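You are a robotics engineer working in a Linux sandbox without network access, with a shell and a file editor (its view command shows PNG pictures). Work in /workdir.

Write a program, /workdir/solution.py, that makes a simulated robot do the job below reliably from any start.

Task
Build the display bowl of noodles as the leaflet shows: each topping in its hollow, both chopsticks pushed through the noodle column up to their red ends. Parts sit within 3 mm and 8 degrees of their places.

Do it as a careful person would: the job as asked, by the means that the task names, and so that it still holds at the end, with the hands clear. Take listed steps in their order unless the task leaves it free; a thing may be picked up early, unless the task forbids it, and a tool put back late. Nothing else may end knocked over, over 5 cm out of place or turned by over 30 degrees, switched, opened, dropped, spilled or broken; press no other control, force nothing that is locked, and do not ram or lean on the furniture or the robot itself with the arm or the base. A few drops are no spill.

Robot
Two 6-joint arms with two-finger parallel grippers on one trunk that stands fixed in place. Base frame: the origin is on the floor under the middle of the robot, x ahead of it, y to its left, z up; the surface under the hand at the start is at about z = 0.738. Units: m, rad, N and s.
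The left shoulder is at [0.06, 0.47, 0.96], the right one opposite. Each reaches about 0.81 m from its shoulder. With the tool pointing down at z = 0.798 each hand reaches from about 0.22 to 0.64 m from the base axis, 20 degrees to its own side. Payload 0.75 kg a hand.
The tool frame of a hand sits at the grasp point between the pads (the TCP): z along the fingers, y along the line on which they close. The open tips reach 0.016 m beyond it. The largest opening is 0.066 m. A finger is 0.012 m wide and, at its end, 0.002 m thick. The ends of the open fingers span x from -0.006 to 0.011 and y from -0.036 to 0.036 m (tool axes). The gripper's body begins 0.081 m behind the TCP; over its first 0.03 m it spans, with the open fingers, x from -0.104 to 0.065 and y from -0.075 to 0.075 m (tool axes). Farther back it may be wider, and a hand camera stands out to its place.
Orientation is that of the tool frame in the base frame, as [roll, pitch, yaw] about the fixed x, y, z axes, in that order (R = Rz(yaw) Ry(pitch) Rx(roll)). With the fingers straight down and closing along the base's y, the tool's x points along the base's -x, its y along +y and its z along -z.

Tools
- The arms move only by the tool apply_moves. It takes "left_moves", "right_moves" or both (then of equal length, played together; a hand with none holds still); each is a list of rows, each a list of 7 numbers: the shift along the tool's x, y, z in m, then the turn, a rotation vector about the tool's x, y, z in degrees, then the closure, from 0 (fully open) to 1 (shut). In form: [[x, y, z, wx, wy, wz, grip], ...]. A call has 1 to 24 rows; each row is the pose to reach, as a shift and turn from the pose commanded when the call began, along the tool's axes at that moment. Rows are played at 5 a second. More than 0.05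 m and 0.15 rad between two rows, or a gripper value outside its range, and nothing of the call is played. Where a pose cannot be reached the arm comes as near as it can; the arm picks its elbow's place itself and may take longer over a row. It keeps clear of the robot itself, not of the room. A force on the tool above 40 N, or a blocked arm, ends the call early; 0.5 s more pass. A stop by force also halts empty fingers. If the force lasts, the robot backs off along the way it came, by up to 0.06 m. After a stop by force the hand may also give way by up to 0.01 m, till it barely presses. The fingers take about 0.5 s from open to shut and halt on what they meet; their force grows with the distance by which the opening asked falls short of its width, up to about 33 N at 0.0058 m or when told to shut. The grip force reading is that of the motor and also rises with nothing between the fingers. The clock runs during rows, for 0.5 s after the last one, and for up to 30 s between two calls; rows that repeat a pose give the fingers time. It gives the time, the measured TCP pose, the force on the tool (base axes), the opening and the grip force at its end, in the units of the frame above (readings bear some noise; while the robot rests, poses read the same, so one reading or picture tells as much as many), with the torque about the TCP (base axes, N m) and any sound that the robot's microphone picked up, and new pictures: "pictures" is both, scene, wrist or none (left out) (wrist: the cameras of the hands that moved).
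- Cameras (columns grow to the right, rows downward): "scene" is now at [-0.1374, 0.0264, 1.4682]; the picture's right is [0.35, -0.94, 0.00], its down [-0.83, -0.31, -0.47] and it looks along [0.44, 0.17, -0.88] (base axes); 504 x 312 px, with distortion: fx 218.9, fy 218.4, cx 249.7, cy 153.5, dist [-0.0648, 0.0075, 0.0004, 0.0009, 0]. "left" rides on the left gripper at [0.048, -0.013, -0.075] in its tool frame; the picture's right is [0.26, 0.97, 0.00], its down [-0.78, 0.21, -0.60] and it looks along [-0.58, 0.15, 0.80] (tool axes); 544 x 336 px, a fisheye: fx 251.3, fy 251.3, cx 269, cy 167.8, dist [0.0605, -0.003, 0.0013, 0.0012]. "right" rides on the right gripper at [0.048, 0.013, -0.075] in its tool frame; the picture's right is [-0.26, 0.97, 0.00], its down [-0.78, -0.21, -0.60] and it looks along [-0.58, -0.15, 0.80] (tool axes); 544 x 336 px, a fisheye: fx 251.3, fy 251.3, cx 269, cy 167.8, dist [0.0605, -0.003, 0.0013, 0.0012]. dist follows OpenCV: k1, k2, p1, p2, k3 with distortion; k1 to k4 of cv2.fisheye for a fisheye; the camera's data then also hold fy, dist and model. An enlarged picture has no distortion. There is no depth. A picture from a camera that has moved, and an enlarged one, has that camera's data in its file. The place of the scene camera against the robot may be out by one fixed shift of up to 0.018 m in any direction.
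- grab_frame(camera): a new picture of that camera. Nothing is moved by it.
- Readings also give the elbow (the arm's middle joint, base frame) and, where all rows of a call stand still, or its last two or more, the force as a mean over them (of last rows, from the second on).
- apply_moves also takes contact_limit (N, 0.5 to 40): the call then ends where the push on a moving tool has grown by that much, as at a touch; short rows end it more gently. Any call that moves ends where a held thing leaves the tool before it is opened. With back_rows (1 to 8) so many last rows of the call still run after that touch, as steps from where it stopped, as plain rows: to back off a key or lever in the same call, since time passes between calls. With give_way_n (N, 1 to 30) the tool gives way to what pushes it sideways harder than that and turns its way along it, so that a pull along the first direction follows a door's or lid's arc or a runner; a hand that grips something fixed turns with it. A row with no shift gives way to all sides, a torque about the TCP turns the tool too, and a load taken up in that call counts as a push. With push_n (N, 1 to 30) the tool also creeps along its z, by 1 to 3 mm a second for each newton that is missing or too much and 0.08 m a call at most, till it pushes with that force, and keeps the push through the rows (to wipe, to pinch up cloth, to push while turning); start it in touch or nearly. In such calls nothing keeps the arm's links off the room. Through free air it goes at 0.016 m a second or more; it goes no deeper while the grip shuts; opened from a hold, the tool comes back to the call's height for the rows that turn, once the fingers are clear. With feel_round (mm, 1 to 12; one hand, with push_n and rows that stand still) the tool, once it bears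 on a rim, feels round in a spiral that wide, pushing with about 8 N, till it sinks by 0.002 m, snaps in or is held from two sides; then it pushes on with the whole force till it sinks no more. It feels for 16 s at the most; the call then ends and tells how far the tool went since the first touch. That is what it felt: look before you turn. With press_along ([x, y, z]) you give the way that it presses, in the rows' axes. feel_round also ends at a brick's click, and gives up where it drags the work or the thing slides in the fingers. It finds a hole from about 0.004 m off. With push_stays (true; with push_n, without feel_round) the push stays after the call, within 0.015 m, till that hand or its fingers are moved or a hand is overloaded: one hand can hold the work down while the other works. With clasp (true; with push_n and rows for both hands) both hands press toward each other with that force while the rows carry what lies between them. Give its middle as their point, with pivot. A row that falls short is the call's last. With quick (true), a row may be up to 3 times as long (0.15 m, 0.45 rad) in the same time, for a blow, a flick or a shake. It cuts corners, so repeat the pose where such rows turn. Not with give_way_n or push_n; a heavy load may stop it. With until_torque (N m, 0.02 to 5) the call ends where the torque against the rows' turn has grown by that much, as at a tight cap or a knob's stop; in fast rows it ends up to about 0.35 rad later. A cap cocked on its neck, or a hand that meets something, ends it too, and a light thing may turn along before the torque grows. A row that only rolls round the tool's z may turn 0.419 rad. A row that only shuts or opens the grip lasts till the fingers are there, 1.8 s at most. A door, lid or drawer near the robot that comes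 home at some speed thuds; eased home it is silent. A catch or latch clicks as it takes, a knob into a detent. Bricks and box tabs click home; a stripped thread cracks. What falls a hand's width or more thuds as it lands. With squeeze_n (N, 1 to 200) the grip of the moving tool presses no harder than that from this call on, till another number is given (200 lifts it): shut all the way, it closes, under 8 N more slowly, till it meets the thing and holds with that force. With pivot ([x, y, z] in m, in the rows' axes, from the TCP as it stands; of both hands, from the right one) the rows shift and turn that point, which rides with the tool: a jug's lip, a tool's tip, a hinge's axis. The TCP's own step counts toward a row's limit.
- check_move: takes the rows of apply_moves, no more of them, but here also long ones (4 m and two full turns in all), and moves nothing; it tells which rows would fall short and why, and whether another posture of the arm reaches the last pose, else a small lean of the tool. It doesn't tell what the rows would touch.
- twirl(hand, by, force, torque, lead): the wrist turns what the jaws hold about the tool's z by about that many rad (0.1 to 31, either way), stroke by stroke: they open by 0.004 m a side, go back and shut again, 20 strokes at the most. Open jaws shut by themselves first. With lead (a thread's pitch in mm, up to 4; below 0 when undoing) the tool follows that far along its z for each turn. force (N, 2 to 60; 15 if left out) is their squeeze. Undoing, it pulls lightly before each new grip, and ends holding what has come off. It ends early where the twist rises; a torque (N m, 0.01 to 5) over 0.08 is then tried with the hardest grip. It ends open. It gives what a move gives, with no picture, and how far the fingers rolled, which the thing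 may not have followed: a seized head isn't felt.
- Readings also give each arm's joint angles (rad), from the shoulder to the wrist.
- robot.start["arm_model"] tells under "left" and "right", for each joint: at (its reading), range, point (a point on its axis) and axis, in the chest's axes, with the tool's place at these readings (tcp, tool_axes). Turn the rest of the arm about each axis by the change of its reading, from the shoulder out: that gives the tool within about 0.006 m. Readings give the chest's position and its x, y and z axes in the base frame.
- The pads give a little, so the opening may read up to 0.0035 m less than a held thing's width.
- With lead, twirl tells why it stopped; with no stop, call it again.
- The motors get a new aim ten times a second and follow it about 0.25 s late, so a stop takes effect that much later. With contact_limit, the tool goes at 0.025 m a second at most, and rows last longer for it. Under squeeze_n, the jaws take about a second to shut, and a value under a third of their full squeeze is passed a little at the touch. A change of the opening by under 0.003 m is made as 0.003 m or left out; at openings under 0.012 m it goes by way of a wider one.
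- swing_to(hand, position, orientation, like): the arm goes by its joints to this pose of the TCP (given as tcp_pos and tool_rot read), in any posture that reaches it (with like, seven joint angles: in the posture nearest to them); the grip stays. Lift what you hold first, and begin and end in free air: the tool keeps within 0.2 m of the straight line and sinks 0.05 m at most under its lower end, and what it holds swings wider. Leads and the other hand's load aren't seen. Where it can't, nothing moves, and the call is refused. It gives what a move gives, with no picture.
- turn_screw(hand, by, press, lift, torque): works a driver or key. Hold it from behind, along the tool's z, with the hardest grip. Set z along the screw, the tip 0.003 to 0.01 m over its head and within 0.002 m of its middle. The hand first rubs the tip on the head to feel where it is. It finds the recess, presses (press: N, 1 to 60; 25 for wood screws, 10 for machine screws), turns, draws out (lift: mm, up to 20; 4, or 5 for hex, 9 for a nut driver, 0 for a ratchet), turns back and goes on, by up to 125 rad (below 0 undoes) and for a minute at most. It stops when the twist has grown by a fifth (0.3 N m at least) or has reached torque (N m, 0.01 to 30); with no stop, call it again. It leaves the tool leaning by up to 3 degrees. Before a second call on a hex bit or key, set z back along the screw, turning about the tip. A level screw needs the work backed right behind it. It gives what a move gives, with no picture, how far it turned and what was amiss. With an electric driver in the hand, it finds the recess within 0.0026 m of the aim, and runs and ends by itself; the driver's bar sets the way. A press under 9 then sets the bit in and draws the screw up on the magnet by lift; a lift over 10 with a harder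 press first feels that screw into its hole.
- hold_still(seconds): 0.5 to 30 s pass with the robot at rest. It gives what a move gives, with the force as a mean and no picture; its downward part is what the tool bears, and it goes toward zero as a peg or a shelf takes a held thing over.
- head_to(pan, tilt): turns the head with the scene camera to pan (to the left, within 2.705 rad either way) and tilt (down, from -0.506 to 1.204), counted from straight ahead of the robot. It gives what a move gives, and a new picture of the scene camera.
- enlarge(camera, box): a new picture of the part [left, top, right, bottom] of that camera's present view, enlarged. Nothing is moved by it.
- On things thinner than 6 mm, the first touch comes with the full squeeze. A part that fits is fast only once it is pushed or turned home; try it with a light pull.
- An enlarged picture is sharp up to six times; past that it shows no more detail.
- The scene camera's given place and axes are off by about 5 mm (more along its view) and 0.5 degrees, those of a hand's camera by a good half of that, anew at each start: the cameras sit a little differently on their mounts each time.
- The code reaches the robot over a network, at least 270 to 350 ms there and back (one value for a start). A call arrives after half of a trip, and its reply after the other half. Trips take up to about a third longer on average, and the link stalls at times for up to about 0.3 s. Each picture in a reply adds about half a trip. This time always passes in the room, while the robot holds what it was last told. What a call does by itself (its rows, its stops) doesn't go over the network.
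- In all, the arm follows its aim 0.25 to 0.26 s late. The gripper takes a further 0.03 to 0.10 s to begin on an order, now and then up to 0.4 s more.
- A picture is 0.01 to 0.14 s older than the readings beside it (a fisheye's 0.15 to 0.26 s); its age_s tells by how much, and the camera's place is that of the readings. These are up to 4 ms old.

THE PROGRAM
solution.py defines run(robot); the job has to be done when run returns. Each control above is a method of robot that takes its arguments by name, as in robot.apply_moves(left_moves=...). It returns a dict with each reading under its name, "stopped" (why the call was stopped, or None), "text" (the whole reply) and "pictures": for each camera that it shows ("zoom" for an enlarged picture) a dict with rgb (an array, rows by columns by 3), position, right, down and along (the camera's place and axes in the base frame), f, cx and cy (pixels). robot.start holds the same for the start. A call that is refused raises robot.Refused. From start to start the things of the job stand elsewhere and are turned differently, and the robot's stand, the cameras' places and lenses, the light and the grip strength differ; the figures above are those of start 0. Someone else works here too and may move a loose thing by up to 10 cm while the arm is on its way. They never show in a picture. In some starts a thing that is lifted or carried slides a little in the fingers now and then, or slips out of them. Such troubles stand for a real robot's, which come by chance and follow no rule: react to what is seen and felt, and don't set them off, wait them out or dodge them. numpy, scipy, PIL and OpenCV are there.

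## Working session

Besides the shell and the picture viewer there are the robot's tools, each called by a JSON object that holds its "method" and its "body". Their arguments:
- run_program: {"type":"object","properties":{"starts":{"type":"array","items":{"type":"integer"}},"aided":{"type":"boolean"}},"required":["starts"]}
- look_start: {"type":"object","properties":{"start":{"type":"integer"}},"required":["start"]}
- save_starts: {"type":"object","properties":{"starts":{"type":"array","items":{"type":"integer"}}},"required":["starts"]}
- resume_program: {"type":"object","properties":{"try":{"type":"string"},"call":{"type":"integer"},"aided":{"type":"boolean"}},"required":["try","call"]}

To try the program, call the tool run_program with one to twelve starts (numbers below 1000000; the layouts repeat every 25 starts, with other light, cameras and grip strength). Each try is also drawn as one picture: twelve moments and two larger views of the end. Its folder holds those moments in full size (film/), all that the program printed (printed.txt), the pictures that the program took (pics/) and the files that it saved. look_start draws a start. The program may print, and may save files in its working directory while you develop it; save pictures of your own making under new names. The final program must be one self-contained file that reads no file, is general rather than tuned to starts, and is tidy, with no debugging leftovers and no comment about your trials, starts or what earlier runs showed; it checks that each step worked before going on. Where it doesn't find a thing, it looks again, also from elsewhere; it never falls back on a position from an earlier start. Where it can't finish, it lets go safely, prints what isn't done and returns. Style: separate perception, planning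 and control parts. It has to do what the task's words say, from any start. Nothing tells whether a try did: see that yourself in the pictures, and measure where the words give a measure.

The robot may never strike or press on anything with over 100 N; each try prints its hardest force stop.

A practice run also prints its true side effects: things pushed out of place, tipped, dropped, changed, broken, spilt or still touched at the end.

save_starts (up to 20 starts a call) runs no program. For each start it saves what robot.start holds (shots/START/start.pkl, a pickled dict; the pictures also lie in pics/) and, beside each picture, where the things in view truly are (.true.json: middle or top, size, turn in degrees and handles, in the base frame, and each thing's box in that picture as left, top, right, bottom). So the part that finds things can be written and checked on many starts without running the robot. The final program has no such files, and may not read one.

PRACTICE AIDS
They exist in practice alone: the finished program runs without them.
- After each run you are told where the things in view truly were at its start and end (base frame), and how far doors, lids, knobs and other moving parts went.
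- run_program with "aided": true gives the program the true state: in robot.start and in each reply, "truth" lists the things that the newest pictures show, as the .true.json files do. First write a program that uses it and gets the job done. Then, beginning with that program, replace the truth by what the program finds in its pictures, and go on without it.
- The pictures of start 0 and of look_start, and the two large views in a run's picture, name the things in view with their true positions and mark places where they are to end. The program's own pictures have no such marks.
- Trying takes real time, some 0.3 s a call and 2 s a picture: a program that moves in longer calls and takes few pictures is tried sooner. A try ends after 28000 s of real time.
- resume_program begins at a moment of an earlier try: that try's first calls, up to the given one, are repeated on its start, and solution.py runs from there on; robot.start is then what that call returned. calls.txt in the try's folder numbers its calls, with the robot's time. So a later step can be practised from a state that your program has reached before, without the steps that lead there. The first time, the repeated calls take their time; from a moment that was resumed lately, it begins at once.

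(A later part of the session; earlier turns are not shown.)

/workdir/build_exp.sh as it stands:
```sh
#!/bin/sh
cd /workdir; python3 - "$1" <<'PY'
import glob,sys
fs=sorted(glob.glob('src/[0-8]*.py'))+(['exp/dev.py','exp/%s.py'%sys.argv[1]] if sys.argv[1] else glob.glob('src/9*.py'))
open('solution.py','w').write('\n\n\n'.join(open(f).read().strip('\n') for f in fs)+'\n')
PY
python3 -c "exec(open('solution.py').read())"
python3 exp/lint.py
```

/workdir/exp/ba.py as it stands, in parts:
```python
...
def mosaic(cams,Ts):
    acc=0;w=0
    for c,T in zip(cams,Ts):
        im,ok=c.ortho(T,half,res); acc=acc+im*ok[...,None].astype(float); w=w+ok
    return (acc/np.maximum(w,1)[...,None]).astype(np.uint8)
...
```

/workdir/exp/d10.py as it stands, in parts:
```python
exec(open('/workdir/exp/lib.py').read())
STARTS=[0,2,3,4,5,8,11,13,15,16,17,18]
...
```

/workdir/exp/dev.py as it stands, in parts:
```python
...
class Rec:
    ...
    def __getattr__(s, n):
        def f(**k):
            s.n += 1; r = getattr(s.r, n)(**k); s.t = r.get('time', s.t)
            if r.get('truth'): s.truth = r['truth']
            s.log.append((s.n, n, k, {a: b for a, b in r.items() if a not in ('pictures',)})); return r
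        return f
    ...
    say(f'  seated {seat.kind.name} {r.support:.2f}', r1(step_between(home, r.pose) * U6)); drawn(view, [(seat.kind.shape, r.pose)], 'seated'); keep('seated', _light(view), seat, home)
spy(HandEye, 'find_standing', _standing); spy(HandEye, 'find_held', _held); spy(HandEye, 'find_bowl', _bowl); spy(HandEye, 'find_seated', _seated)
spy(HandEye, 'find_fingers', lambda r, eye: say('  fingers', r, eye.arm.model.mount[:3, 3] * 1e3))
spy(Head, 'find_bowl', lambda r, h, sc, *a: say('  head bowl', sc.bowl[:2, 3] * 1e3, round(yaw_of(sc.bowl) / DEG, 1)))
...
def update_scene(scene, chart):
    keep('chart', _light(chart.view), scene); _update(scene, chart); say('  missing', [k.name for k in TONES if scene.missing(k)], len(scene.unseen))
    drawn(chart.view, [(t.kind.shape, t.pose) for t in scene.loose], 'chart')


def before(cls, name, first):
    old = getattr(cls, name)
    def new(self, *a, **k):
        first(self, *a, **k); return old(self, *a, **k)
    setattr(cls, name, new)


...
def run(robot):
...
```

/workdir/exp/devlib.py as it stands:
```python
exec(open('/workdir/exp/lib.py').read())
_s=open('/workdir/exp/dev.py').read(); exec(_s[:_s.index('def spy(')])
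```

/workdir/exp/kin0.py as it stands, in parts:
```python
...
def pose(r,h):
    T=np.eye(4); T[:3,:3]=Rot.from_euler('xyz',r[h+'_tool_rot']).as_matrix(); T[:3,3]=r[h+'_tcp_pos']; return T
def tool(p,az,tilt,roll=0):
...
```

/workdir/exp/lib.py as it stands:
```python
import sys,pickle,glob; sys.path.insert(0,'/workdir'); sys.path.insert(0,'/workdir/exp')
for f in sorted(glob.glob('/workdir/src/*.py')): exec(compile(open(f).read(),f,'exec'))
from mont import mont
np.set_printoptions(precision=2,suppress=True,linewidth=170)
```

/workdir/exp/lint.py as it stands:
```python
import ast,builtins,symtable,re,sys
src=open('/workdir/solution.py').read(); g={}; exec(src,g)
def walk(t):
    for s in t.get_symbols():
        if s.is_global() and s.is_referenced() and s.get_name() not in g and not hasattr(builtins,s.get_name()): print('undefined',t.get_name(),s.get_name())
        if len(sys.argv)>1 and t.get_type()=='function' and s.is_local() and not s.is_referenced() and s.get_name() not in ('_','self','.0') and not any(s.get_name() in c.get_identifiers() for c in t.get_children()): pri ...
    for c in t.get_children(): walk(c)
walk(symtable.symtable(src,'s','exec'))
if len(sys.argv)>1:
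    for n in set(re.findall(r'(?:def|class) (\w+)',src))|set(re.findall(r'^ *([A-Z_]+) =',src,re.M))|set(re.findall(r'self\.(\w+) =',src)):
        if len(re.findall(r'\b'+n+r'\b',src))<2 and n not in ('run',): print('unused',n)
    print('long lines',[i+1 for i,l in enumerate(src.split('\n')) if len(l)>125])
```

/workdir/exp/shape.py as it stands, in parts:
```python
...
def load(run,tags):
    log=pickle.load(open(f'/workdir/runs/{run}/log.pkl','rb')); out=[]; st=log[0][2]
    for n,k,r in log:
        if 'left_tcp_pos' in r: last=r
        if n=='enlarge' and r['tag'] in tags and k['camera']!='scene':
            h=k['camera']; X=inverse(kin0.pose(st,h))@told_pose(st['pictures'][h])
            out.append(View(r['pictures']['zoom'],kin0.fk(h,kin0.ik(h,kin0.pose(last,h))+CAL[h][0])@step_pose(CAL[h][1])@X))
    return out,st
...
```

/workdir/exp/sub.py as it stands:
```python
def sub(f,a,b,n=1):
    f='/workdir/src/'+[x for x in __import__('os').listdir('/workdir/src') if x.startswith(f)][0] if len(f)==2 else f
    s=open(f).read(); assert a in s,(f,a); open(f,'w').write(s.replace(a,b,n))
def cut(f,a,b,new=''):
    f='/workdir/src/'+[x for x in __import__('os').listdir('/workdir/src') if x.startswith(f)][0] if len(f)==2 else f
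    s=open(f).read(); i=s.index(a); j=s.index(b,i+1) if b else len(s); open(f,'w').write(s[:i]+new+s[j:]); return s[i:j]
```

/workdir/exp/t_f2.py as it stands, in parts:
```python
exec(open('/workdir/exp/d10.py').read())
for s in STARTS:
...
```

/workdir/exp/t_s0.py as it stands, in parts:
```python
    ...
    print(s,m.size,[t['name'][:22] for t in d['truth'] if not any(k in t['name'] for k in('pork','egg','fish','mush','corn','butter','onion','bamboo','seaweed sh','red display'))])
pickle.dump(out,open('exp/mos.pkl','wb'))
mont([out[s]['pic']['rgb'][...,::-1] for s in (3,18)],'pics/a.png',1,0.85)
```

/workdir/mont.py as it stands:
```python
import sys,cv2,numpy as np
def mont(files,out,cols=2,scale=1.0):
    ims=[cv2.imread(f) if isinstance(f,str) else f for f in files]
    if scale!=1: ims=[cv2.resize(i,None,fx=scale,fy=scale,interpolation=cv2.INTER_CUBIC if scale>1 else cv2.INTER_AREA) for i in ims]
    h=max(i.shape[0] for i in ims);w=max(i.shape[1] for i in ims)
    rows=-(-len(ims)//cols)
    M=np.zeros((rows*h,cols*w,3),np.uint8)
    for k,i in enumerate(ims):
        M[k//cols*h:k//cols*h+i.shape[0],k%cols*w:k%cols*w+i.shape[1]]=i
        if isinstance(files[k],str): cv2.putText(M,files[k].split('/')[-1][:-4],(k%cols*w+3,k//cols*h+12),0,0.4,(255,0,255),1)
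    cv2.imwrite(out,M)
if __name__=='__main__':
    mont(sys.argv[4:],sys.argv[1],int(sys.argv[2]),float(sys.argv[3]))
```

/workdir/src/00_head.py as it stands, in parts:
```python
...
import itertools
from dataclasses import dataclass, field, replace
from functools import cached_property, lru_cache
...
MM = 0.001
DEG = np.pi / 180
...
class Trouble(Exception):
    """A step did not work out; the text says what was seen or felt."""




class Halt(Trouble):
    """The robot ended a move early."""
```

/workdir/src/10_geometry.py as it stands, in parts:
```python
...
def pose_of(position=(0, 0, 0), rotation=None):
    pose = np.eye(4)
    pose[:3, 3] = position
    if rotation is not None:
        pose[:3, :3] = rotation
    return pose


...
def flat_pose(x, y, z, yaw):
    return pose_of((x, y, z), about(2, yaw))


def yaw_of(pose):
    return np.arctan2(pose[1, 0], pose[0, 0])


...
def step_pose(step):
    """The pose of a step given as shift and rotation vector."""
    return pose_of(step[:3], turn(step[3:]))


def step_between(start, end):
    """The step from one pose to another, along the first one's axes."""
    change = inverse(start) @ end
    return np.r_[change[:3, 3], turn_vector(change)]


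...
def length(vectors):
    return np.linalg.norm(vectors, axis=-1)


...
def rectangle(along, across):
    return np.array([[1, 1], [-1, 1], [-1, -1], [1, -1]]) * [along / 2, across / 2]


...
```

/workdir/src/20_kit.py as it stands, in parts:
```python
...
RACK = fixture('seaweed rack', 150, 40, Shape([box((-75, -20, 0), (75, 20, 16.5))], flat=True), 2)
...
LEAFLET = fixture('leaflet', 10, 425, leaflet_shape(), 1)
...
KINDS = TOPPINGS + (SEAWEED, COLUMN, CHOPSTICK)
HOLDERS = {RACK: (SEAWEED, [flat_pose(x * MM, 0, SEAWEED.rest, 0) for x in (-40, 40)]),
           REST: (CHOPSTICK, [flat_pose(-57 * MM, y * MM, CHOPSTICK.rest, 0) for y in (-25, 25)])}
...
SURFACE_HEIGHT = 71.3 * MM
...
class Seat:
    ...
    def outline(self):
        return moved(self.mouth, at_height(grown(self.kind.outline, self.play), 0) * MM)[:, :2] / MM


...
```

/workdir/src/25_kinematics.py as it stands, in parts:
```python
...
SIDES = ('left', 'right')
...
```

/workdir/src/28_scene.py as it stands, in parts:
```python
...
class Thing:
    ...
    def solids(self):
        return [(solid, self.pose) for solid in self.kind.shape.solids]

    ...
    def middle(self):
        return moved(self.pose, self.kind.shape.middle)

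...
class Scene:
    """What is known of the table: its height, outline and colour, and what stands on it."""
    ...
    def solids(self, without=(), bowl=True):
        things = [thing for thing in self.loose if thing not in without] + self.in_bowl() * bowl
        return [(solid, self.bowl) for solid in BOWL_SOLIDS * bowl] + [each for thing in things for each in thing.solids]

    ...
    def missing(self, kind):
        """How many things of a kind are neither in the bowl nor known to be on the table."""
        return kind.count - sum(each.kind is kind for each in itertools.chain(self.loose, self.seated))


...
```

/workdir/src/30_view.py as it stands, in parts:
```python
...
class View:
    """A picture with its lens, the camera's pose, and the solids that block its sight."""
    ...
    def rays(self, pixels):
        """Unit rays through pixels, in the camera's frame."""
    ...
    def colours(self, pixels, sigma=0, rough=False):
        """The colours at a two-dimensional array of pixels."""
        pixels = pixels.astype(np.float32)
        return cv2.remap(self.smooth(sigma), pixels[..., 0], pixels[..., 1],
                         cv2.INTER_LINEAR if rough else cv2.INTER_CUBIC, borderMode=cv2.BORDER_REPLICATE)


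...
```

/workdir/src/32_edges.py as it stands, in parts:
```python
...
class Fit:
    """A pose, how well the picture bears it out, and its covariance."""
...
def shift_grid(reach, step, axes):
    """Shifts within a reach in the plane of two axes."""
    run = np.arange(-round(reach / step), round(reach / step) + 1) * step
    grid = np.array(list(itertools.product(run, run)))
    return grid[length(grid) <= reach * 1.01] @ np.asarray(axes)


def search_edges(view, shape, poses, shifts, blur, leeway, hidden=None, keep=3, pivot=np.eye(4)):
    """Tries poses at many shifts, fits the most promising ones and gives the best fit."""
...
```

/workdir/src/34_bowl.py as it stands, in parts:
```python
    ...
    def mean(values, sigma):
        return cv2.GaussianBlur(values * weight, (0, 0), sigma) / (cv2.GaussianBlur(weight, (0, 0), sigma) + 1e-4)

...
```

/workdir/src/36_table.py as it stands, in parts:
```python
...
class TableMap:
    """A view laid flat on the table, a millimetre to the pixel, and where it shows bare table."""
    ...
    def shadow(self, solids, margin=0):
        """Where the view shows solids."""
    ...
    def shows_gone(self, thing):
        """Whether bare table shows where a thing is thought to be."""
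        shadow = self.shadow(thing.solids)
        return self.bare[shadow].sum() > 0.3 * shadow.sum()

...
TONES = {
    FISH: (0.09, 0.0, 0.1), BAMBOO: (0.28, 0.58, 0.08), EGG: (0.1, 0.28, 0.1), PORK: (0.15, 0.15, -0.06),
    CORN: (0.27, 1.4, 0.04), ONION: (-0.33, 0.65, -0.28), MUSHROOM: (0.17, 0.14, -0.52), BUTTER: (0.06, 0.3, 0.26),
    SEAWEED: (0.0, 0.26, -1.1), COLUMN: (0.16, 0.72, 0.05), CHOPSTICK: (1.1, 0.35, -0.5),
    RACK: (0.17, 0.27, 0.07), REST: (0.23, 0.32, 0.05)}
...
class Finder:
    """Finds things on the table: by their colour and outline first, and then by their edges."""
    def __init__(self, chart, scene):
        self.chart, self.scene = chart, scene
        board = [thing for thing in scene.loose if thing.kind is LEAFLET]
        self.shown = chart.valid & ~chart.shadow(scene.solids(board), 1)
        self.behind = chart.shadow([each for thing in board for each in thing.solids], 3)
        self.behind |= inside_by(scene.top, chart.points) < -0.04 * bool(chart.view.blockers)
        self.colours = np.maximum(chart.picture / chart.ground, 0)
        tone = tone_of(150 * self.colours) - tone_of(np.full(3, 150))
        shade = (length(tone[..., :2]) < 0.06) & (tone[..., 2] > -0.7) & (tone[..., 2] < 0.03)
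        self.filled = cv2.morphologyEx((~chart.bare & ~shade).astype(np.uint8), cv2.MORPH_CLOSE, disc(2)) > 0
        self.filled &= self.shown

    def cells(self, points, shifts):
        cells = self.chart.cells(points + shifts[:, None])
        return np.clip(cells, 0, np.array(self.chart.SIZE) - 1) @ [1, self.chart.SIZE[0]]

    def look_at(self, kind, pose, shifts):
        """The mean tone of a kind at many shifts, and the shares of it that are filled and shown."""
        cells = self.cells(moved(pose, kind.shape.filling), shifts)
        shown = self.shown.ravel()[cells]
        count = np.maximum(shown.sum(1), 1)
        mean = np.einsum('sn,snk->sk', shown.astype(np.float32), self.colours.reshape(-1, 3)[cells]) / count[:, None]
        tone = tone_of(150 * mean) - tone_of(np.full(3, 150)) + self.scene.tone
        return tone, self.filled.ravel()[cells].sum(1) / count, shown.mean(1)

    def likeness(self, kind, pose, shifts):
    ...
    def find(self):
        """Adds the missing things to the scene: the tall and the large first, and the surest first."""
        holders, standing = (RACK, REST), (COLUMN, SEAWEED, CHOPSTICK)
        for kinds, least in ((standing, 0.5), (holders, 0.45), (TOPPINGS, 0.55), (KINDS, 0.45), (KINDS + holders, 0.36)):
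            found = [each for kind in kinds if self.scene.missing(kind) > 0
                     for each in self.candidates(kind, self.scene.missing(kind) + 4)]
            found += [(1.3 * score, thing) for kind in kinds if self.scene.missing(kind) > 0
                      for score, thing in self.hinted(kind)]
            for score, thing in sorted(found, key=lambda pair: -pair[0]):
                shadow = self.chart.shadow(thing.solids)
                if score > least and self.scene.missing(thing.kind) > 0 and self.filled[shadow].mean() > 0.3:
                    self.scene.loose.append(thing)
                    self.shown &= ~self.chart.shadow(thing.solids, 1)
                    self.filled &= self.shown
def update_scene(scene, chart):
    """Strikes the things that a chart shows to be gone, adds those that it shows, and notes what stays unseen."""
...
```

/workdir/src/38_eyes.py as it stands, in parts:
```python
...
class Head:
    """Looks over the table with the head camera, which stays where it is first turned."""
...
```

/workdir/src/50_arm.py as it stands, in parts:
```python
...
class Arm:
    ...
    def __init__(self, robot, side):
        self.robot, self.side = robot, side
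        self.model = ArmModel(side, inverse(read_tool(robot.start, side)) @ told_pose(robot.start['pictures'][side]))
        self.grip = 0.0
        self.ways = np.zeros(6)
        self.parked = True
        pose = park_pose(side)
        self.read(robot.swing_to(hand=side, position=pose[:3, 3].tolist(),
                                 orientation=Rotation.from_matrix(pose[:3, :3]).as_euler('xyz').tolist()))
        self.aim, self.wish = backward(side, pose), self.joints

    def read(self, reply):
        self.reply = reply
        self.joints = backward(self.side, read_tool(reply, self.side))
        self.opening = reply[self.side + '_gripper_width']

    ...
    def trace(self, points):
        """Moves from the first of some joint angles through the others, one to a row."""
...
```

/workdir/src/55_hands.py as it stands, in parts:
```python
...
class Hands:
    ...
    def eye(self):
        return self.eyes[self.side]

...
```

{"method": "run_program", "body": {"starts": [17,0], "aided": true}}

```text
start 17: the program ran to its end; ended at 15 s after 15 calls; force stops 0; side effects: none; picture: runs/015_start17/film.png
truly, at the start (base frame, m): red display bowl middle [0.442, 0.088, 0.782], turned -90.0 degrees; plastic pork slice middle [0.325, 0.387, 0.747], turned 66.0 degrees; plastic pork slice middle [0.483, 0.469, 0.747], turned 115.0 degrees; plastic pork slice middle [0.263, 0.477, 0.747], turned -5.0 degrees; plastic egg half middle [0.411, 0.349, 0.748], turned -14.0 degrees; plastic egg half middle [0.667, 0.33, 0.748], turned 52.0 degrees; plastic fish cake middle [0.402, 0.412, 0.747], turned 129.0 degrees; plastic fish cake middle [0.33, 0.526, 0.747], turned 133.0 degrees; plastic mushroom middle [0.57, 0.512, 0.75],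 turned 150.0 degrees; plastic sweetcorn heap middle [0.369, -0.292, 0.747], turned -7.0 degrees; plastic butter cube middle [0.578, -0.081, 0.747], turned 113.0 degrees; plastic spring onion heap middle [0.356, -0.119, 0.747], turned 179.0 degrees; plastic bamboo shoot middle [0.449, -0.094, 0.748], turned 129.0 degrees; plastic bamboo shoot middle [0.252, 0.076, 0.748], turned -32.0 degrees; plastic seaweed sheet middle [0.529, 0.309, 0.777], turned -86.0 degrees; plastic seaweed sheet middle [0.523, 0.388, 0.777], turned -86.0 degrees
truly, at the end (base frame, m): red display bowl middle [0.442, 0.088, 0.782], turned -90.0 degrees; plastic pork slice middle [0.325, 0.387, 0.747], turned 66.0 degrees; plastic pork slice middle [0.483, 0.469, 0.747], turned 115.0 degrees; plastic pork slice middle [0.263, 0.477, 0.747], turned -5.0 degrees; plastic egg half middle [0.411, 0.349, 0.748], turned -14.0 degrees; plastic egg half middle [0.667, 0.33, 0.748], turned 52.0 degrees; plastic fish cake middle [0.402, 0.412, 0.747], turned 129.0 degrees; plastic fish cake middle [0.33, 0.526, 0.747], turned 133.0 degrees; plastic mushroom middle [0.57, 0.512, 0.75], turned 150.0 degrees; plastic sweetcorn heap middle [0.369, -0.292, 0.747], turned -7.0 degrees; plastic butter cube middle [0.578, -0.081, 0.747], turned 113.0 degrees; plastic spring onion heap middle [0.356, -0.119, 0.747], turned 179.0 degrees; plastic bamboo shoot middle [0.449, -0.094, 0.748], turned 129.0 degrees; plastic bamboo shoot middle [0.252, 0.076, 0.748], turned -32.0 degrees; plastic seaweed sheet middle [0.529, 0.309, 0.777], turned -86.0 degrees; plastic seaweed sheet middle [0.523, 0.388, 0.777], turned -86.0 degrees
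Traceback (most recent call last):;  calls 15 t 7.8 real 20

start 0: the program ran to its end; ended at 13 s after 15 calls; force stops 0; side effects: none; picture: runs/015_start0/film.png
truly, at the start (base frame, m): red display bowl middle [0.474, 0.082, 0.78], turned 80.0 degrees; plastic pork slice middle [0.301, 0.304, 0.746], turned -176.0 degrees; plastic pork slice middle [0.43, 0.375, 0.746], turned -58.0 degrees; plastic pork slice middle [0.285, 0.459, 0.746], turned -4.0 degrees; plastic egg half middle [0.451, 0.288, 0.747], turned 123.0 degrees; plastic egg half middle [0.454, 0.548, 0.747], turned 28.0 degrees; plastic fish cake middle [0.351, 0.423, 0.746], turned -89.0 degrees; plastic fish cake middle [0.386, 0.586, 0.746], turned -51.0 degrees; plastic mushroom middle [0.619, 0.395, 0.748], turned 133.0 degrees; plastic sweetcorn heap middle [0.241, -0.057, 0.746], turned 156.0 degrees; plastic butter cube middle [0.213, -0.284, 0.746], turned 86.0 degrees; plastic spring onion heap middle [0.303, -0.173, 0.746], turned 148.0 degrees; plastic bamboo shoot middle [0.252, 0.111, 0.746], turned -42.0 degrees; plastic bamboo shoot middle [0.388, -0.167, 0.746], turned -106.0 degrees; plastic seaweed sheet middle [0.524, 0.312, 0.776], turned -90.0 degrees; plastic seaweed sheet middle [0.524, 0.392, 0.776], turned -90.0 degrees
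truly, at the end (base frame, m): red display bowl middle [0.474, 0.082, 0.78], turned 80.0 degrees; plastic pork slice middle [0.301, 0.304, 0.746], turned -176.0 degrees; plastic pork slice middle [0.43, 0.375, 0.746], turned -58.0 degrees; plastic pork slice middle [0.285, 0.459, 0.746], turned -4.0 degrees; plastic egg half middle [0.451, 0.288, 0.747], turned 123.0 degrees; plastic egg half middle [0.454, 0.548, 0.747], turned 28.0 degrees; plastic fish cake middle [0.351, 0.423, 0.746], turned -89.0 degrees; plastic fish cake middle [0.386, 0.586, 0.746], turned -51.0 degrees; plastic mushroom middle [0.619, 0.395, 0.748], turned 133.0 degrees; plastic sweetcorn heap middle [0.241, -0.057, 0.746], turned 156.0 degrees; plastic butter cube middle [0.213, -0.284, 0.746], turned 86.0 degrees; plastic spring onion heap middle [0.303, -0.173, 0.746], turned 148.0 degrees; plastic bamboo shoot middle [0.252, 0.111, 0.746], turned -42.0 degrees; plastic bamboo shoot middle [0.388, -0.167, 0.746], turned -106.0 degrees; plastic seaweed sheet middle [0.524, 0.312, 0.776], turned -90.0 degrees; plastic seaweed sheet middle [0.524, 0.392, 0.776], turned -90.0 degrees
Traceback (most recent call last):;  calls 15 t 7.7 real 20
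```

```bash
cd /workdir && tail -22 runs/015_start17/trace.txt; sed -i "s/if s.is_global() and/if t.get_name()!='top' and s.is_global() and/" exp/lint.py
```

```text
Traceback (most recent call last):
  File "solution.py", line 2516, in run
    try: experiment(r)
         ~~~~~~~~~~^^^
  File "solution.py", line 2523, in experiment
    Job(robot).build()
    ~~~~~~~~~~~~~~~~^^
  File "solution.py", line 2311, in build
    hands.head.survey(self.scene)
    ~~~~~~~~~~~~~~~~~^^^^^^^^^^^^
  File "solution.py", line 1435, in survey
    chart = TableMap(self.table_view(whole, scene.table), scene.table, rectangle(0.3, 0.7) + [0.47, scene.bowl[1, 3]])
  File "solution.py", line 1162, in __init__
    sample = self.valid & (inside_by(surely_table, self.points) > 0) & ~self.shadow(solids, 5)
                                                                        ~~~~~~~~~~~^^^^^^^^^^^
  File "solution.py", line 1188, in shadow
    mask = np.zeros(self.bare.shape, np.uint8)
                    ^^^^^^^^^
AttributeError: 'TableMap' object has no attribute 'bare'
```

```bash
cd /workdir && sed -i 's/np.zeros(self.bare.shape/np.zeros(self.valid.shape/' src/36_table.py && cat > exp/mock.py <<'EOF'
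# kinematic mock: real head pictures of a survey log, stubbed wrist perception (crash test only)
import os,sys; os.makedirs('/tmp/mock',exist_ok=True); os.system('rm -f /tmp/mock/*'); os.chdir('/tmp/mock')
exec(open('/workdir/exp/lib.py').read())
S=int(sys.argv[1]); log=pickle.load(open(f'/workdir/runs/010_start{S}/log.pkl','rb'))
def pics(tag): return [list(e[2]['pictures'].values())[0] for e in log if tag in (e[2].get('tag'),e[-1] if isinstance(e[-1],str) else 0) and e[2].get('pictures')]
class Mock:
    class Refused(Exception): pass
    def __init__(s): s.start=log[0][2]; s.T={}; s.w={h:.066 for h in SIDES}; s.t=0; s.width=0; s.M=mosaic(View(pics('raw')[-1]),pics('tile'))
    def rep(s,**k):
        r=dict(stopped=None,time=round(s.t),**k)
        for h,T in s.T.items(): r.update({h+'_tcp_pos':T[:3,3],h+'_tool_rot':Rotation.from_matrix(T[:3,:3]).as_euler('xyz'),h+'_gripper_width':s.w[h],h+'_force':[0,0,0]})
        return r
    def swing_to(s,hand,position,orientation): s.T[hand]=pose_of(position,Rotation.from_euler('xyz',orientation).as_matrix()); return s.rep()
    def head_to(s,**k): return s.rep()
    hold_still=check_move=head_to
    def grab_frame(s,camera): return s.rep(pictures={camera:pics('raw')[-1]})
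    def enlarge(s,camera,box):
        if camera!='scene': return s.rep(pictures={'zoom':pics('finger')[0]})
        w=View(pics('raw')[-1]); r=w.rays(np.reshape(box,(2,2)).astype(float)); r=r[:,:2]/r[:,2:]; f=504/(r[1,0]-r[0,0]); c=-r[0]*f
        g=np.stack(np.meshgrid(np.arange(504),np.arange(313)),-1); p={k:v for k,v in pics('raw')[-1].items() if k in('position','right','down','along')}
        return s.rep(pictures={'zoom':dict(p,rgb=s.M.colours((g-c)/f*s.M.focal+s.M.centre).clip(0,255).astype(np.uint8),f=f,cx=c[0],cy=c[1])})
    def apply_moves(s,pictures=None,**k):
        for h in SIDES:
            if h+'_moves' in k:
                R=np.array(k[h+'_moves']); assert len(R)<=24 and np.isfinite(R).all(); P=[np.eye(4)]+[step_pose(r[:6]*[1,1,1,DEG,DEG,DEG]) for r in R]
                D=np.array([step_between(a,b) for a,b in zip(P,P[1:])]); assert length(D[:,:3]).max()<.05 and length(D[:,3:]).max()<.15
                s.T[h]=s.T[h]@P[-1]; s.w[h]=s.width if R[-1,6]==1 else .066*(1-R[-1,6]); s.t+=.85+.2*len(R)
        return s.rep()
lag=lambda side,j,w:0*j
def stub(n,f):
    old=getattr(HandEye,n); cnt=[0]
    def new(*a,**k):
        cnt[0]+=1
        if cnt[0]%7==1: old(*a,**k)
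        return f(*a,**k)
    setattr(HandEye,n,new)
stub('find_fingers',lambda e:True); stub('find_bowl',lambda e,v,n,sc,*a:Fit(sc.bowl,50,np.eye(6))); stub('find_standing',lambda e,v,t,*a,**k:Fit(t.pose,.9,np.eye(6)))
stub('find_held',lambda e,v,k,p,*a:Fit(p,.9,np.eye(6)*1e-8)); stub('find_seated',lambda e,v,s,p,*a:Fit(p,.9,np.eye(6)))
Head.find_bowl=lambda *a:None
m=Mock(); exec(open('/workdir/exp/dev.py').read()); exec(open('/workdir/exp/%s.py'%(sys.argv[2:]+['x4'])[0]).read())
before(Hands,'pick',lambda h,t:setattr(m,'width',t.hold.width-.001)); before(Hands,'drag',lambda h,t:setattr(m,'width',.008))
snap=keep=drawn=lambda *a:None
run(m); os.system('tail -25 trace.txt | cut -c1-200')
EOF
cat exp/d10.py; time python3 exp/mock.py 0
```

```text
exec(open('/workdir/exp/lib.py').read())
STARTS=[0,2,3,4,5,8,11,13,15,16,17,18]
def load10(s):
    log=pickle.load(open(f'/workdir/runs/010_start{s}/log.pkl','rb')); Z=lambda t:[r['pictures']['zoom'] for n,k,r in log if n=='enlarge' and r['tag']==t]
    raw=[r for n,k,r in log if n=='grab_frame'][0]['pictures']['scene']; tr={}
    for n,k,r in log:
        for t in r.get('truth',[]): tr[(t['name'],tuple(t['centre']))]=t
    return dict(raw=raw,tiles=Z('tile'),bowl=Z('bowl'),finger=Z('finger'),truth=list(tr.values()),log=log)
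[28]   bowl (50, '(0.0 0.0 0.0 0.0 0.0 0.0)')
[31]   fingers True [ 47.13  11.05 -75.14]
[32]   bowl (50, '(0.0 0.0 0.0 0.0 0.0 0.0)')
[34]   bowl (50, '(0.0 0.0 0.0 0.0 0.0 0.0)')
[36]   bowl (50, '(0.0 0.0 0.0 0.0 0.0 0.0)')
[38]   bowl (50, '(0.0 0.0 0.0 0.0 0.0 0.0)')
[38] INSPECT [0.62 0.17 0.75]
[41]   missing ['butter cube'] 771
[41] INSPECT [0.62 0.01 0.75]
Traceback (most recent call last):
  File "<string>", line 109, in run
  File "<string>", line 2, in experiment
  File "/workdir/src/60_job.py", line 21, in build
    self.search(KINDS)
    ~~~~~~~~~~~^^^^^^^
  File "/workdir/src/60_job.py", line 54, in search
    self.hands.inspect(target)
    ~~~~~~~~~~~~~~~~~~^^^^^^^^
  File "<string>", line 92, in new
  File "/workdir/src/55_hands.py", line 93, in inspect
    update_scene(self.scene, TableMap(view, self.scene.table, self.scene.top, self.scene.solids()))
                             ~~~~~~~~^^^^^^^^^^^^^^^^^^^^^^^^^^^^^^^^^^^^^^^^^^^^^^^^^^^^^^^^^^^^^
  File "/workdir/src/36_table.py", line 39, in __init__
    raise Trouble('the table is not in view')
Trouble: the table is not in view
Traceback (most recent call last):; Trouble: the table is not in view;  calls 43 t 63 real 22
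real	0m22.997s
user	0m26.288s
sys	0m0.766s
```

```bash
cd /workdir && python3 - <<'EOF'
exec(open('/workdir/exp/sub.py').read())
sub('55','''            update_scene(self.scene, TableMap(view, self.scene.table, self.scene.top, self.scene.solids()))''','''            with suppress(Trouble):
                update_scene(self.scene, TableMap(view, self.scene.table, self.scene.top, self.scene.solids()))''')
sub('00','from dataclasses','from contextlib import suppress\nfrom dataclasses')
sub('00','felt."""\n\n\n\n\n','felt."""\n\n\n')
EOF
time python3 exp/mock.py 17; grep -c . /tmp/mock/trace.txt; grep "missing\|DRAG" /tmp/mock/trace.txt
```

```text
Still running in the background as job /tmp/bash_jobs.1000/73769c28325e (pid 2034).
```

```bash
kill -INT -- -$(cat /tmp/bash_jobs.1000/73769c28325e/pid); sleep 2; kill -- -$(cat /tmp/bash_jobs.1000/73769c28325e/pid); tail -20 /tmp/bash_jobs.1000/73769c28325e/stderr; tail -20 /tmp/mock/trace.txt; grep -c MOVE /tmp/mock/trace.txt
```

```text
  File "<string>", line 109, in run
  File "<string>", line 2, in experiment
  File "/workdir/src/60_job.py", line 25, in build
    self.persist(self.fill, self.next_seat(step))
    ~~~~~~~~~~~~^^^^^^^^^^^^^^^^^^^^^^^^^^^^^^^^^
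  File "/workdir/src/60_job.py", line 32, in persist
    return action(*arguments)
  File "/workdir/src/60_job.py", line 89, in fill
    self.search([seat.kind])
    ~~~~~~~~~~~^^^^^^^^^^^^^
  File "/workdir/src/60_job.py", line 54, in search
    self.hands.inspect(target)
    ~~~~~~~~~~~~~~~~~~^^^^^^^^
  File "<string>", line 92, in new
  File "/workdir/src/55_hands.py", line 94, in inspect
    update_scene(self.scene, TableMap(view, self.scene.table, self.scene.top, self.scene.solids()))
                             ~~~~~~~~^^^^^^^^^^^^^^^^^^^^^^^^^^^^^^^^^^^^^^^^^^^^^^^^^^^^^^^^^^^^^
  File "/workdir/src/36_table.py", line 46, in __init__
    total = cv2.GaussianBlur(np.dstack([self.picture[::4, ::4] * weight, weight]), (0, 0), 14)
KeyboardInterrupt
[738]   missing ['spring onion', 'chopstick'] 160
[738] INSPECT [ 0.21 -0.25  0.74]
[741]   missing ['spring onion', 'chopstick'] 114
[741] INSPECT [ 0.59 -0.18  0.74]
[743]   missing ['spring onion', 'chopstick', 'chopstick rest'] 106
[743] INSPECT [0.59 0.   0.74]
[745]   missing ['spring onion', 'chopstick', 'chopstick rest'] 90
[745] INSPECT [0.33 0.55 0.74]
[750]   missing ['spring onion', 'chopstick', 'chopstick rest'] 82
[750] INSPECT [0.2  0.38 0.74]
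[752]   missing ['spring onion', 'chopstick', 'chopstick rest'] 58
[752] INSPECT [0.56 0.35 0.74]
[756]   missing ['spring onion', 'seaweed sheet', 'chopstick', 'seaweed rack', 'chopstick rest'] 51
[756] INSPECT [ 0.77 -0.55  0.74]
[760]   missing ['spring onion', 'seaweed sheet', 'chopstick', 'seaweed rack', 'chopstick rest'] 31
[760] INSPECT [0.59 0.13 0.74]
[763]   missing ['spring onion', 'seaweed sheet', 'chopstick', 'seaweed rack', 'chopstick rest'] 25
[763] INSPECT [ 0.22 -0.51  0.74]
[767]   missing ['spring onion', 'seaweed sheet', 'chopstick', 'seaweed rack', 'chopstick rest'] 16
[767] INSPECT [ 0.36 -0.58  0.74]
13bash: kill: (-2034) - No such process
```

```bash
cd /workdir && grep -m2 missing /tmp/mock/trace.txt; sed -i 's/^Head.find_bowl=.*/Head.find_bowl=lambda *a:None; Hands.inspect=lambda *a:None/' exp/mock.py
cat > exp/t_s20.py <<'EOF'
exec(open('/workdir/exp/d10.py').read()); import time
M=pickle.load(open('exp/mos.pkl','rb')); ims=[]
def kind_of(n): return next((k for k in KINDS if k.name.split()[0] in n),None)
V='-v' in sys.argv; _r=Finder.refined
def rf(s,k,st):
    r=_r(s,k,st)
    if V and k.name.startswith(sys.argv[-1]): print('   ',k.name,round(r[0],2),r[1].pose[:2,3]*1e3,round(yaw_of(r[1].pose)/DEG),s.filled[s.chart.shadow(r[1].solids)].mean())
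    return r
Finder.refined=rf
for s in [int(a) for a in sys.argv[1:] if a.isdigit()] or M:
    d=M[s]; v=View(d['pic'],d['pose']); zt=d['bowl'][2,3]-SURFACE_HEIGHT; t0=time.time(); m=TableMap(v,zt,rectangle(0.3,0.7)+[0.47,d['bowl'][1,3]])
    sc=Scene(zt,d['bowl'],m.outline(m.bare),m.tone)
    f=search_edges(View(d['raw'],d['pose']),LEAFLET.shape,[flat_pose(0.78,d['bowl'][1,3],zt,a*DEG) for a in range(-20,21,4)],shift_grid(0.24,0.008,np.eye(3)[:2]),5*MM,np.r_[.02,.02,.001,.002,.002,.1]); sc.loose.append(Thing(LEAFLET,f.pose))
    Finder(m,sc).find(); bad=[]
    for t in d['truth']:
        k=kind_of(t['name']); e=min([length(x.middle[:2]-t['centre'][:2]) for x in sc.loose if x.kind is k]+[1])
        if k and e>0.005: bad.append((k.name,t['centre'][:2],round(e*1e3)))
    print(s,round(time.time()-t0),'missing',[k.name for k in TONES if sc.missing(k)],'bad',bad,'gone',[t.kind.name for t in sc.loose[1:] if m.shows_gone(t)],[t.pose[:2,3] for t in sc.loose if t.kind is RACK])
EOF
timeout 300 python3 exp/t_s20.py 17 -v chop;  timeout 300 python3 exp/t_s20.py 2 -v seaweed
```

```text
[15]   missing ['chopstick'] 889
[42]   missing ['chopstick'] 751
    chopstick 0.56 [ 569.28 -225.82] -120 0.9882629107981221
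    chopstick 0.32 [ 521.64 -199.16] -126 0.9757596449300102
    chopstick 0.19 [ 452.09 -327.88] 60 0.6390593047034765
    chopstick 0.18 [ 543.53 -198.39] -101 0.8352234823215477
    chopstick rest 0.63 [ 519.01 -262.09] -120 0.872558662357735
    chopstick rest 0.2 [548.78 353.6 ] 95 0.3687195569493561
    chopstick rest 0.23 [ 558.41 -284.63] -120 0.415913073957238
    chopstick rest 0.63 [ 519.01 -262.1 ] -120 0.872558662357735
    chopstick 0.0 [ 525.96 -200.64] -120 0.2386873920552677
    chopstick 0.0 [ 567.72 -230.73] -121 0.0022764227642276423
    chopstick 0.0 [ 525.96 -200.64] -120 0.2386873920552677
    chopstick 0.0 [ 567.72 -230.73] -121 0.0022764227642276423
17 12 missing ['chopstick'] bad [] gone [] [array([0.53, 0.35])]
    seaweed sheet 0.76 [642.89 282.57] 98 0.9879819729594391
    seaweed sheet 0.75 [634.5  362.35] 99 0.9844103595675132
    seaweed sheet 0.23 [615.69 353.25] 97 0.9987172909184197
    seaweed sheet 0.23 [624.44 275.75] 97 0.9992038216560509
    seaweed sheet 0.17 [269.39 234.76] 76 0.7457627118644068
    seaweed rack 0.53 [ 527.9  -294.95] 84 0.6016397124887691
    seaweed rack 0.67 [640.9  323.65] 96 0.5848712446351931
    seaweed rack 0.67 [712.08 250.97] 112 0.7021916630855178
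    seaweed rack 0.44 [723.97  52.23] 93 0.9921648599334549
    seaweed rack 0.16 [630.31 304.09] 55 0.415415297982168
    seaweed rack 0.67 [640.75 323.59] 96 0.5843289204606609
    seaweed rack 0.13 [646.91 259.14] 95 0.3823206843606054
    seaweed rack 0.14 [631.58 421.32] 94 0.45191489361702125
    seaweed rack 0.67 [640.78 323.6 ] 96 0.5848712446351931
2 16 missing [] bad [] gone [] [array([0.64, 0.32])]
```

```bash
cd /workdir && python3 - <<'EOF'
exec(open('/workdir/exp/sub.py').read())
sub('36','''        self.shown = chart.valid & ~chart.shadow(scene.solids(board), 1)
''','''        self.shown = chart.valid & ~chart.shadow(scene.solids(scene.loose), 1)
''')
sub('36','''        self.filled &= self.shown

    def cells(self, points, shifts):''','''        self.filled &= self.shown
        for thing in scene.loose:
            if thing not in board:
                self.account_for(thing)

    def account_for(self, thing):
        """Masks a known thing, but not the places in a holder where a missing part may be."""
        shadow = self.chart.shadow(thing.solids, 1)
        held, slots = HOLDERS.get(thing.kind, (None, []))
        if held and self.scene.missing(held) > 0:
            shadow &= ~self.chart.shadow([each for slot in slots for each in Thing(held, thing.pose @ slot).solids], 3)
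        self.shown &= ~shadow
        self.filled &= self.shown

    def cells(self, points, shifts):''')
sub('36','''                    self.shown &= ~self.chart.shadow(thing.solids, 1)
                    self.filled &= self.shown
''','''                    self.account_for(thing)
''')
EOF
(timeout 500 python3 exp/t_s20.py > /tmp/s20.txt &) ; time timeout 400 python3 exp/mock.py 17; cat /tmp/s20.txt
```

```text
[335]   held 0.90 (-0.0 0.0 0.0 0.0 0.0 0.0) sd (0.1 0.1 0.1 0.0 0.0 0.0)
[335]   seated noodle column 0.90 (0.0 0.0 0.0 0.0 0.0 0.0)
[338]   bowl (50, '(0.0 0.0 0.0 0.0 0.0 0.0)')
[339]   held 0.90 (0.0 0.0 0.0 0.0 0.0 0.0) sd (0.1 0.1 0.1 0.0 0.0 0.0)
[339]   seated noodle column 0.90 (0.0 0.0 0.0 0.0 0.0 0.0)
[341]   bowl (50, '(0.0 0.0 0.0 0.0 0.0 0.0)')
[342]   held 0.90 (0.0 0.0 0.0 0.0 0.0 0.0) sd (0.1 0.1 0.1 0.0 0.0 0.0)
[342]   seated noodle column 0.90 (0.0 0.0 0.0 0.0 0.0 0.0)
[342]   let go (17.0 7.9 83.0) [0, 0, 0]
[345] MOVE chopstick right (521.1 -188.0) [17] t=634
[348]   standing chopstick 0.90 (0.0 0.0 0.0 0.0 0.0 0.0)
[350]   picked chopstick w 7.0 cost 0.0 pitch -0 17
[352]   bowl (50, '(0.0 0.0 0.0 0.0 0.0 0.0)')
[353]   held 0.90 (0.0 0.0 0.0 0.0 0.0 0.0) sd (0.1 0.1 0.1 0.0 0.0 0.0)
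[353]   seated noodle column 0.90 (0.0 0.0 0.0 0.0 0.0 0.0)
[355]   bowl (50, '(0.0 0.0 0.0 0.0 0.0 0.0)')
[356]   held 0.90 (0.0 0.0 0.0 0.0 0.0 0.0) sd (0.1 0.1 0.1 0.0 0.0 0.0)
[356]   seated noodle column 0.90 (0.0 0.0 0.0 0.0 0.0 0.0)
[359]   bowl (50, '(0.0 0.0 0.0 0.0 0.0 0.0)')
[360]   held 0.90 (0.0 0.0 0.0 0.0 0.0 0.0) sd (0.1 0.1 0.1 0.0 0.0 0.0)
[360]   seated noodle column 0.90 (0.0 0.0 0.0 0.0 0.0 0.0)
[362]   bowl (50, '(0.0 0.0 0.0 0.0 0.0 0.0)')
[363]   held 0.90 (0.0 0.0 0.0 0.0 0.0 0.0) sd (0.1 0.1 0.1 0.0 0.0 0.0)
[363]   seated noodle column 0.90 (0.0 0.0 0.0 0.0 0.0 0.0)
[363]   let go (16.9 7.9 98.0) [0, 0, 0]
 calls 368 t 665 real 33
real	0m34.586s
user	0m32.435s
sys	0m0.328s
```

```bash
cd /workdir && ./build_exp.sh x4; sleep 100; cat /tmp/s20.txt
```

```text
(no output)
```

{"method": "run_program", "body": {"starts": [17,0], "aided": true}}

```text
start 17: the program ran to its end; ended at 2005 s after 730 calls; force stops 0; side effects: none; picture: runs/016_start17/film.png
truly, at the start (base frame, m): red display bowl middle [0.442, 0.088, 0.782], turned -90.0 degrees; plastic pork slice middle [0.325, 0.387, 0.747], turned 66.0 degrees; plastic pork slice middle [0.483, 0.469, 0.747], turned 115.0 degrees; plastic pork slice middle [0.263, 0.477, 0.747], turned -5.0 degrees; plastic egg half middle [0.411, 0.349, 0.748], turned -14.0 degrees; plastic egg half middle [0.667, 0.33, 0.748], turned 52.0 degrees; plastic fish cake middle [0.402, 0.412, 0.747], turned 129.0 degrees; plastic fish cake middle [0.33, 0.526, 0.747], turned 133.0 degrees; plastic mushroom middle [0.57, 0.512, 0.75], turned 150.0 degrees; plastic sweetcorn heap middle [0.369, -0.292, 0.747], turned -7.0 degrees; plastic butter cube middle [0.578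, -0.081, 0.747], turned 113.0 degrees; plastic spring onion heap middle [0.356, -0.119, 0.747], turned 179.0 degrees; plastic bamboo shoot middle [0.449, -0.094, 0.748], turned 129.0 degrees; plastic bamboo shoot middle [0.252, 0.076, 0.748], turned -32.0 degrees; plastic seaweed sheet middle [0.529, 0.309, 0.777], turned -86.0 degrees; plastic seaweed sheet middle [0.523, 0.388, 0.777], turned -86.0 degrees
truly, at the end (base frame, m): red display bowl middle [0.352, 0.012, 0.782], turned -79.0 degrees; plastic pork slice middle [0.265, 0.004, 0.813], turned 45.0 degrees; plastic pork slice middle [0.341, 0.098, 0.813], turned 3.0 degrees; plastic pork slice middle [0.284, 0.066, 0.813], turned -73.0 degrees; plastic egg half middle [0.338, -0.072, 0.814], turned 81.0 degrees; plastic egg half middle [0.293, -0.051, 0.814], turned 46.0 degrees; plastic fish cake middle [0.327, -0.014, 0.813], turned 85.0 degrees; plastic fish cake middle [0.32, 0.032, 0.813], turned 130.0 degrees; plastic mushroom middle [0.57, 0.512, 0.75], turned 150.0 degrees; plastic sweetcorn heap middle [0.369, -0.292, 0.747], turned -7.0 degrees; plastic spring onion heap middle [0.427, -0.391, 0.747], turned -180.0 degrees; plastic bamboo shoot middle [0.405, 0.046, 0.814], turned 11.0 degrees; plastic bamboo shoot middle [0.411, 0.016, 0.814], turned 12.0 degrees; plastic seaweed sheet middle [0.529, 0.309, 0.777], turned -86.0 degrees; plastic seaweed sheet middle [0.523, 0.388, 0.777], turned -86.0 degrees; plastic noodle column middle [0.301, -0.234, 0.805], turned -110.0 degrees
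Trouble: no hand can bring a pork slice to its place; Trouble: no hand can bring a pork slice to its place; Trouble: no hand can bring a pork slice to its place; Trouble: no hand can bring a pork slice to its place; Trouble: no hand can bring a pork slice to its place; Traceback (most recent call last):;  calls 730 t 2003.8 real 2078

start 0: the program ran to its end; ended at 1624 s after 627 calls; force stops 0; side effects: none; picture: runs/016_start0/film.png
truly, at the start (base frame, m): red display bowl middle [0.474, 0.082, 0.78], turned 80.0 degrees; plastic pork slice middle [0.301, 0.304, 0.746], turned -176.0 degrees; plastic pork slice middle [0.43, 0.375, 0.746], turned -58.0 degrees; plastic pork slice middle [0.285, 0.459, 0.746], turned -4.0 degrees; plastic egg half middle [0.451, 0.288, 0.747], turned 123.0 degrees; plastic egg half middle [0.454, 0.548, 0.747], turned 28.0 degrees; plastic fish cake middle [0.351, 0.423, 0.746], turned -89.0 degrees; plastic fish cake middle [0.386, 0.586, 0.746], turned -51.0 degrees; plastic mushroom middle [0.619, 0.395, 0.748], turned 133.0 degrees; plastic sweetcorn heap middle [0.241, -0.057, 0.746], turned 156.0 degrees; plastic butter cube middle [0.213, -0.284, 0.746], turned 86.0 degrees; plastic spring onion heap middle [0.303, -0.173, 0.746], turned 148.0 degrees; plastic bamboo shoot middle [0.252, 0.111, 0.746], turned -42.0 degrees; plastic bamboo shoot middle [0.388, -0.167, 0.746], turned -106.0 degrees; plastic seaweed sheet middle [0.524, 0.312, 0.776], turned -90.0 degrees; plastic seaweed sheet middle [0.524, 0.392, 0.776], turned -90.0 degrees
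truly, at the end (base frame, m): red display bowl middle [0.337, 0.042, 0.78], turned -77.0 degrees; plastic pork slice middle [0.251, 0.032, 0.812], turned 158.0 degrees; plastic pork slice middle [0.325, 0.128, 0.812], turned -43.0 degrees; plastic pork slice middle [0.268, 0.094, 0.812], turned -64.0 degrees; plastic egg half middle [0.279, -0.021, 0.813], turned 48.0 degrees; plastic egg half middle [0.325, -0.043, 0.813], turned 82.0 degrees; plastic fish cake middle [0.304, 0.061, 0.812], turned -139.0 degrees; plastic fish cake middle [0.313, 0.016, 0.812], turned -139.0 degrees; plastic mushroom middle [0.619, 0.395, 0.748], turned 133.0 degrees; plastic sweetcorn heap middle [0.366, 0.512, 0.746], turned -113.0 degrees; plastic butter cube middle [0.213, -0.284, 0.746], turned 86.0 degrees; plastic spring onion heap middle [0.303, -0.173, 0.746], turned 148.0 degrees; plastic bamboo shoot middle [0.396, 0.046, 0.812], turned 13.0 degrees; plastic bamboo shoot middle [0.391, 0.076, 0.815], turned -168.0 degrees; plastic seaweed sheet middle [0.524, 0.312, 0.776], turned -90.0 degrees; plastic seaweed sheet middle [0.524, 0.392, 0.776], turned -90.0 degrees
Trouble: no hand can bring a pork slice to its place; Trouble: no hand can bring a pork slice to its place; Trouble: no hand can bring a pork slice to its place; Trouble: no hand can bring a pork slice to its place; Trouble: no hand can bring a pork slice to its place; Traceback (most recent call last):;  calls 627 t 1623.5 real 1783
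```

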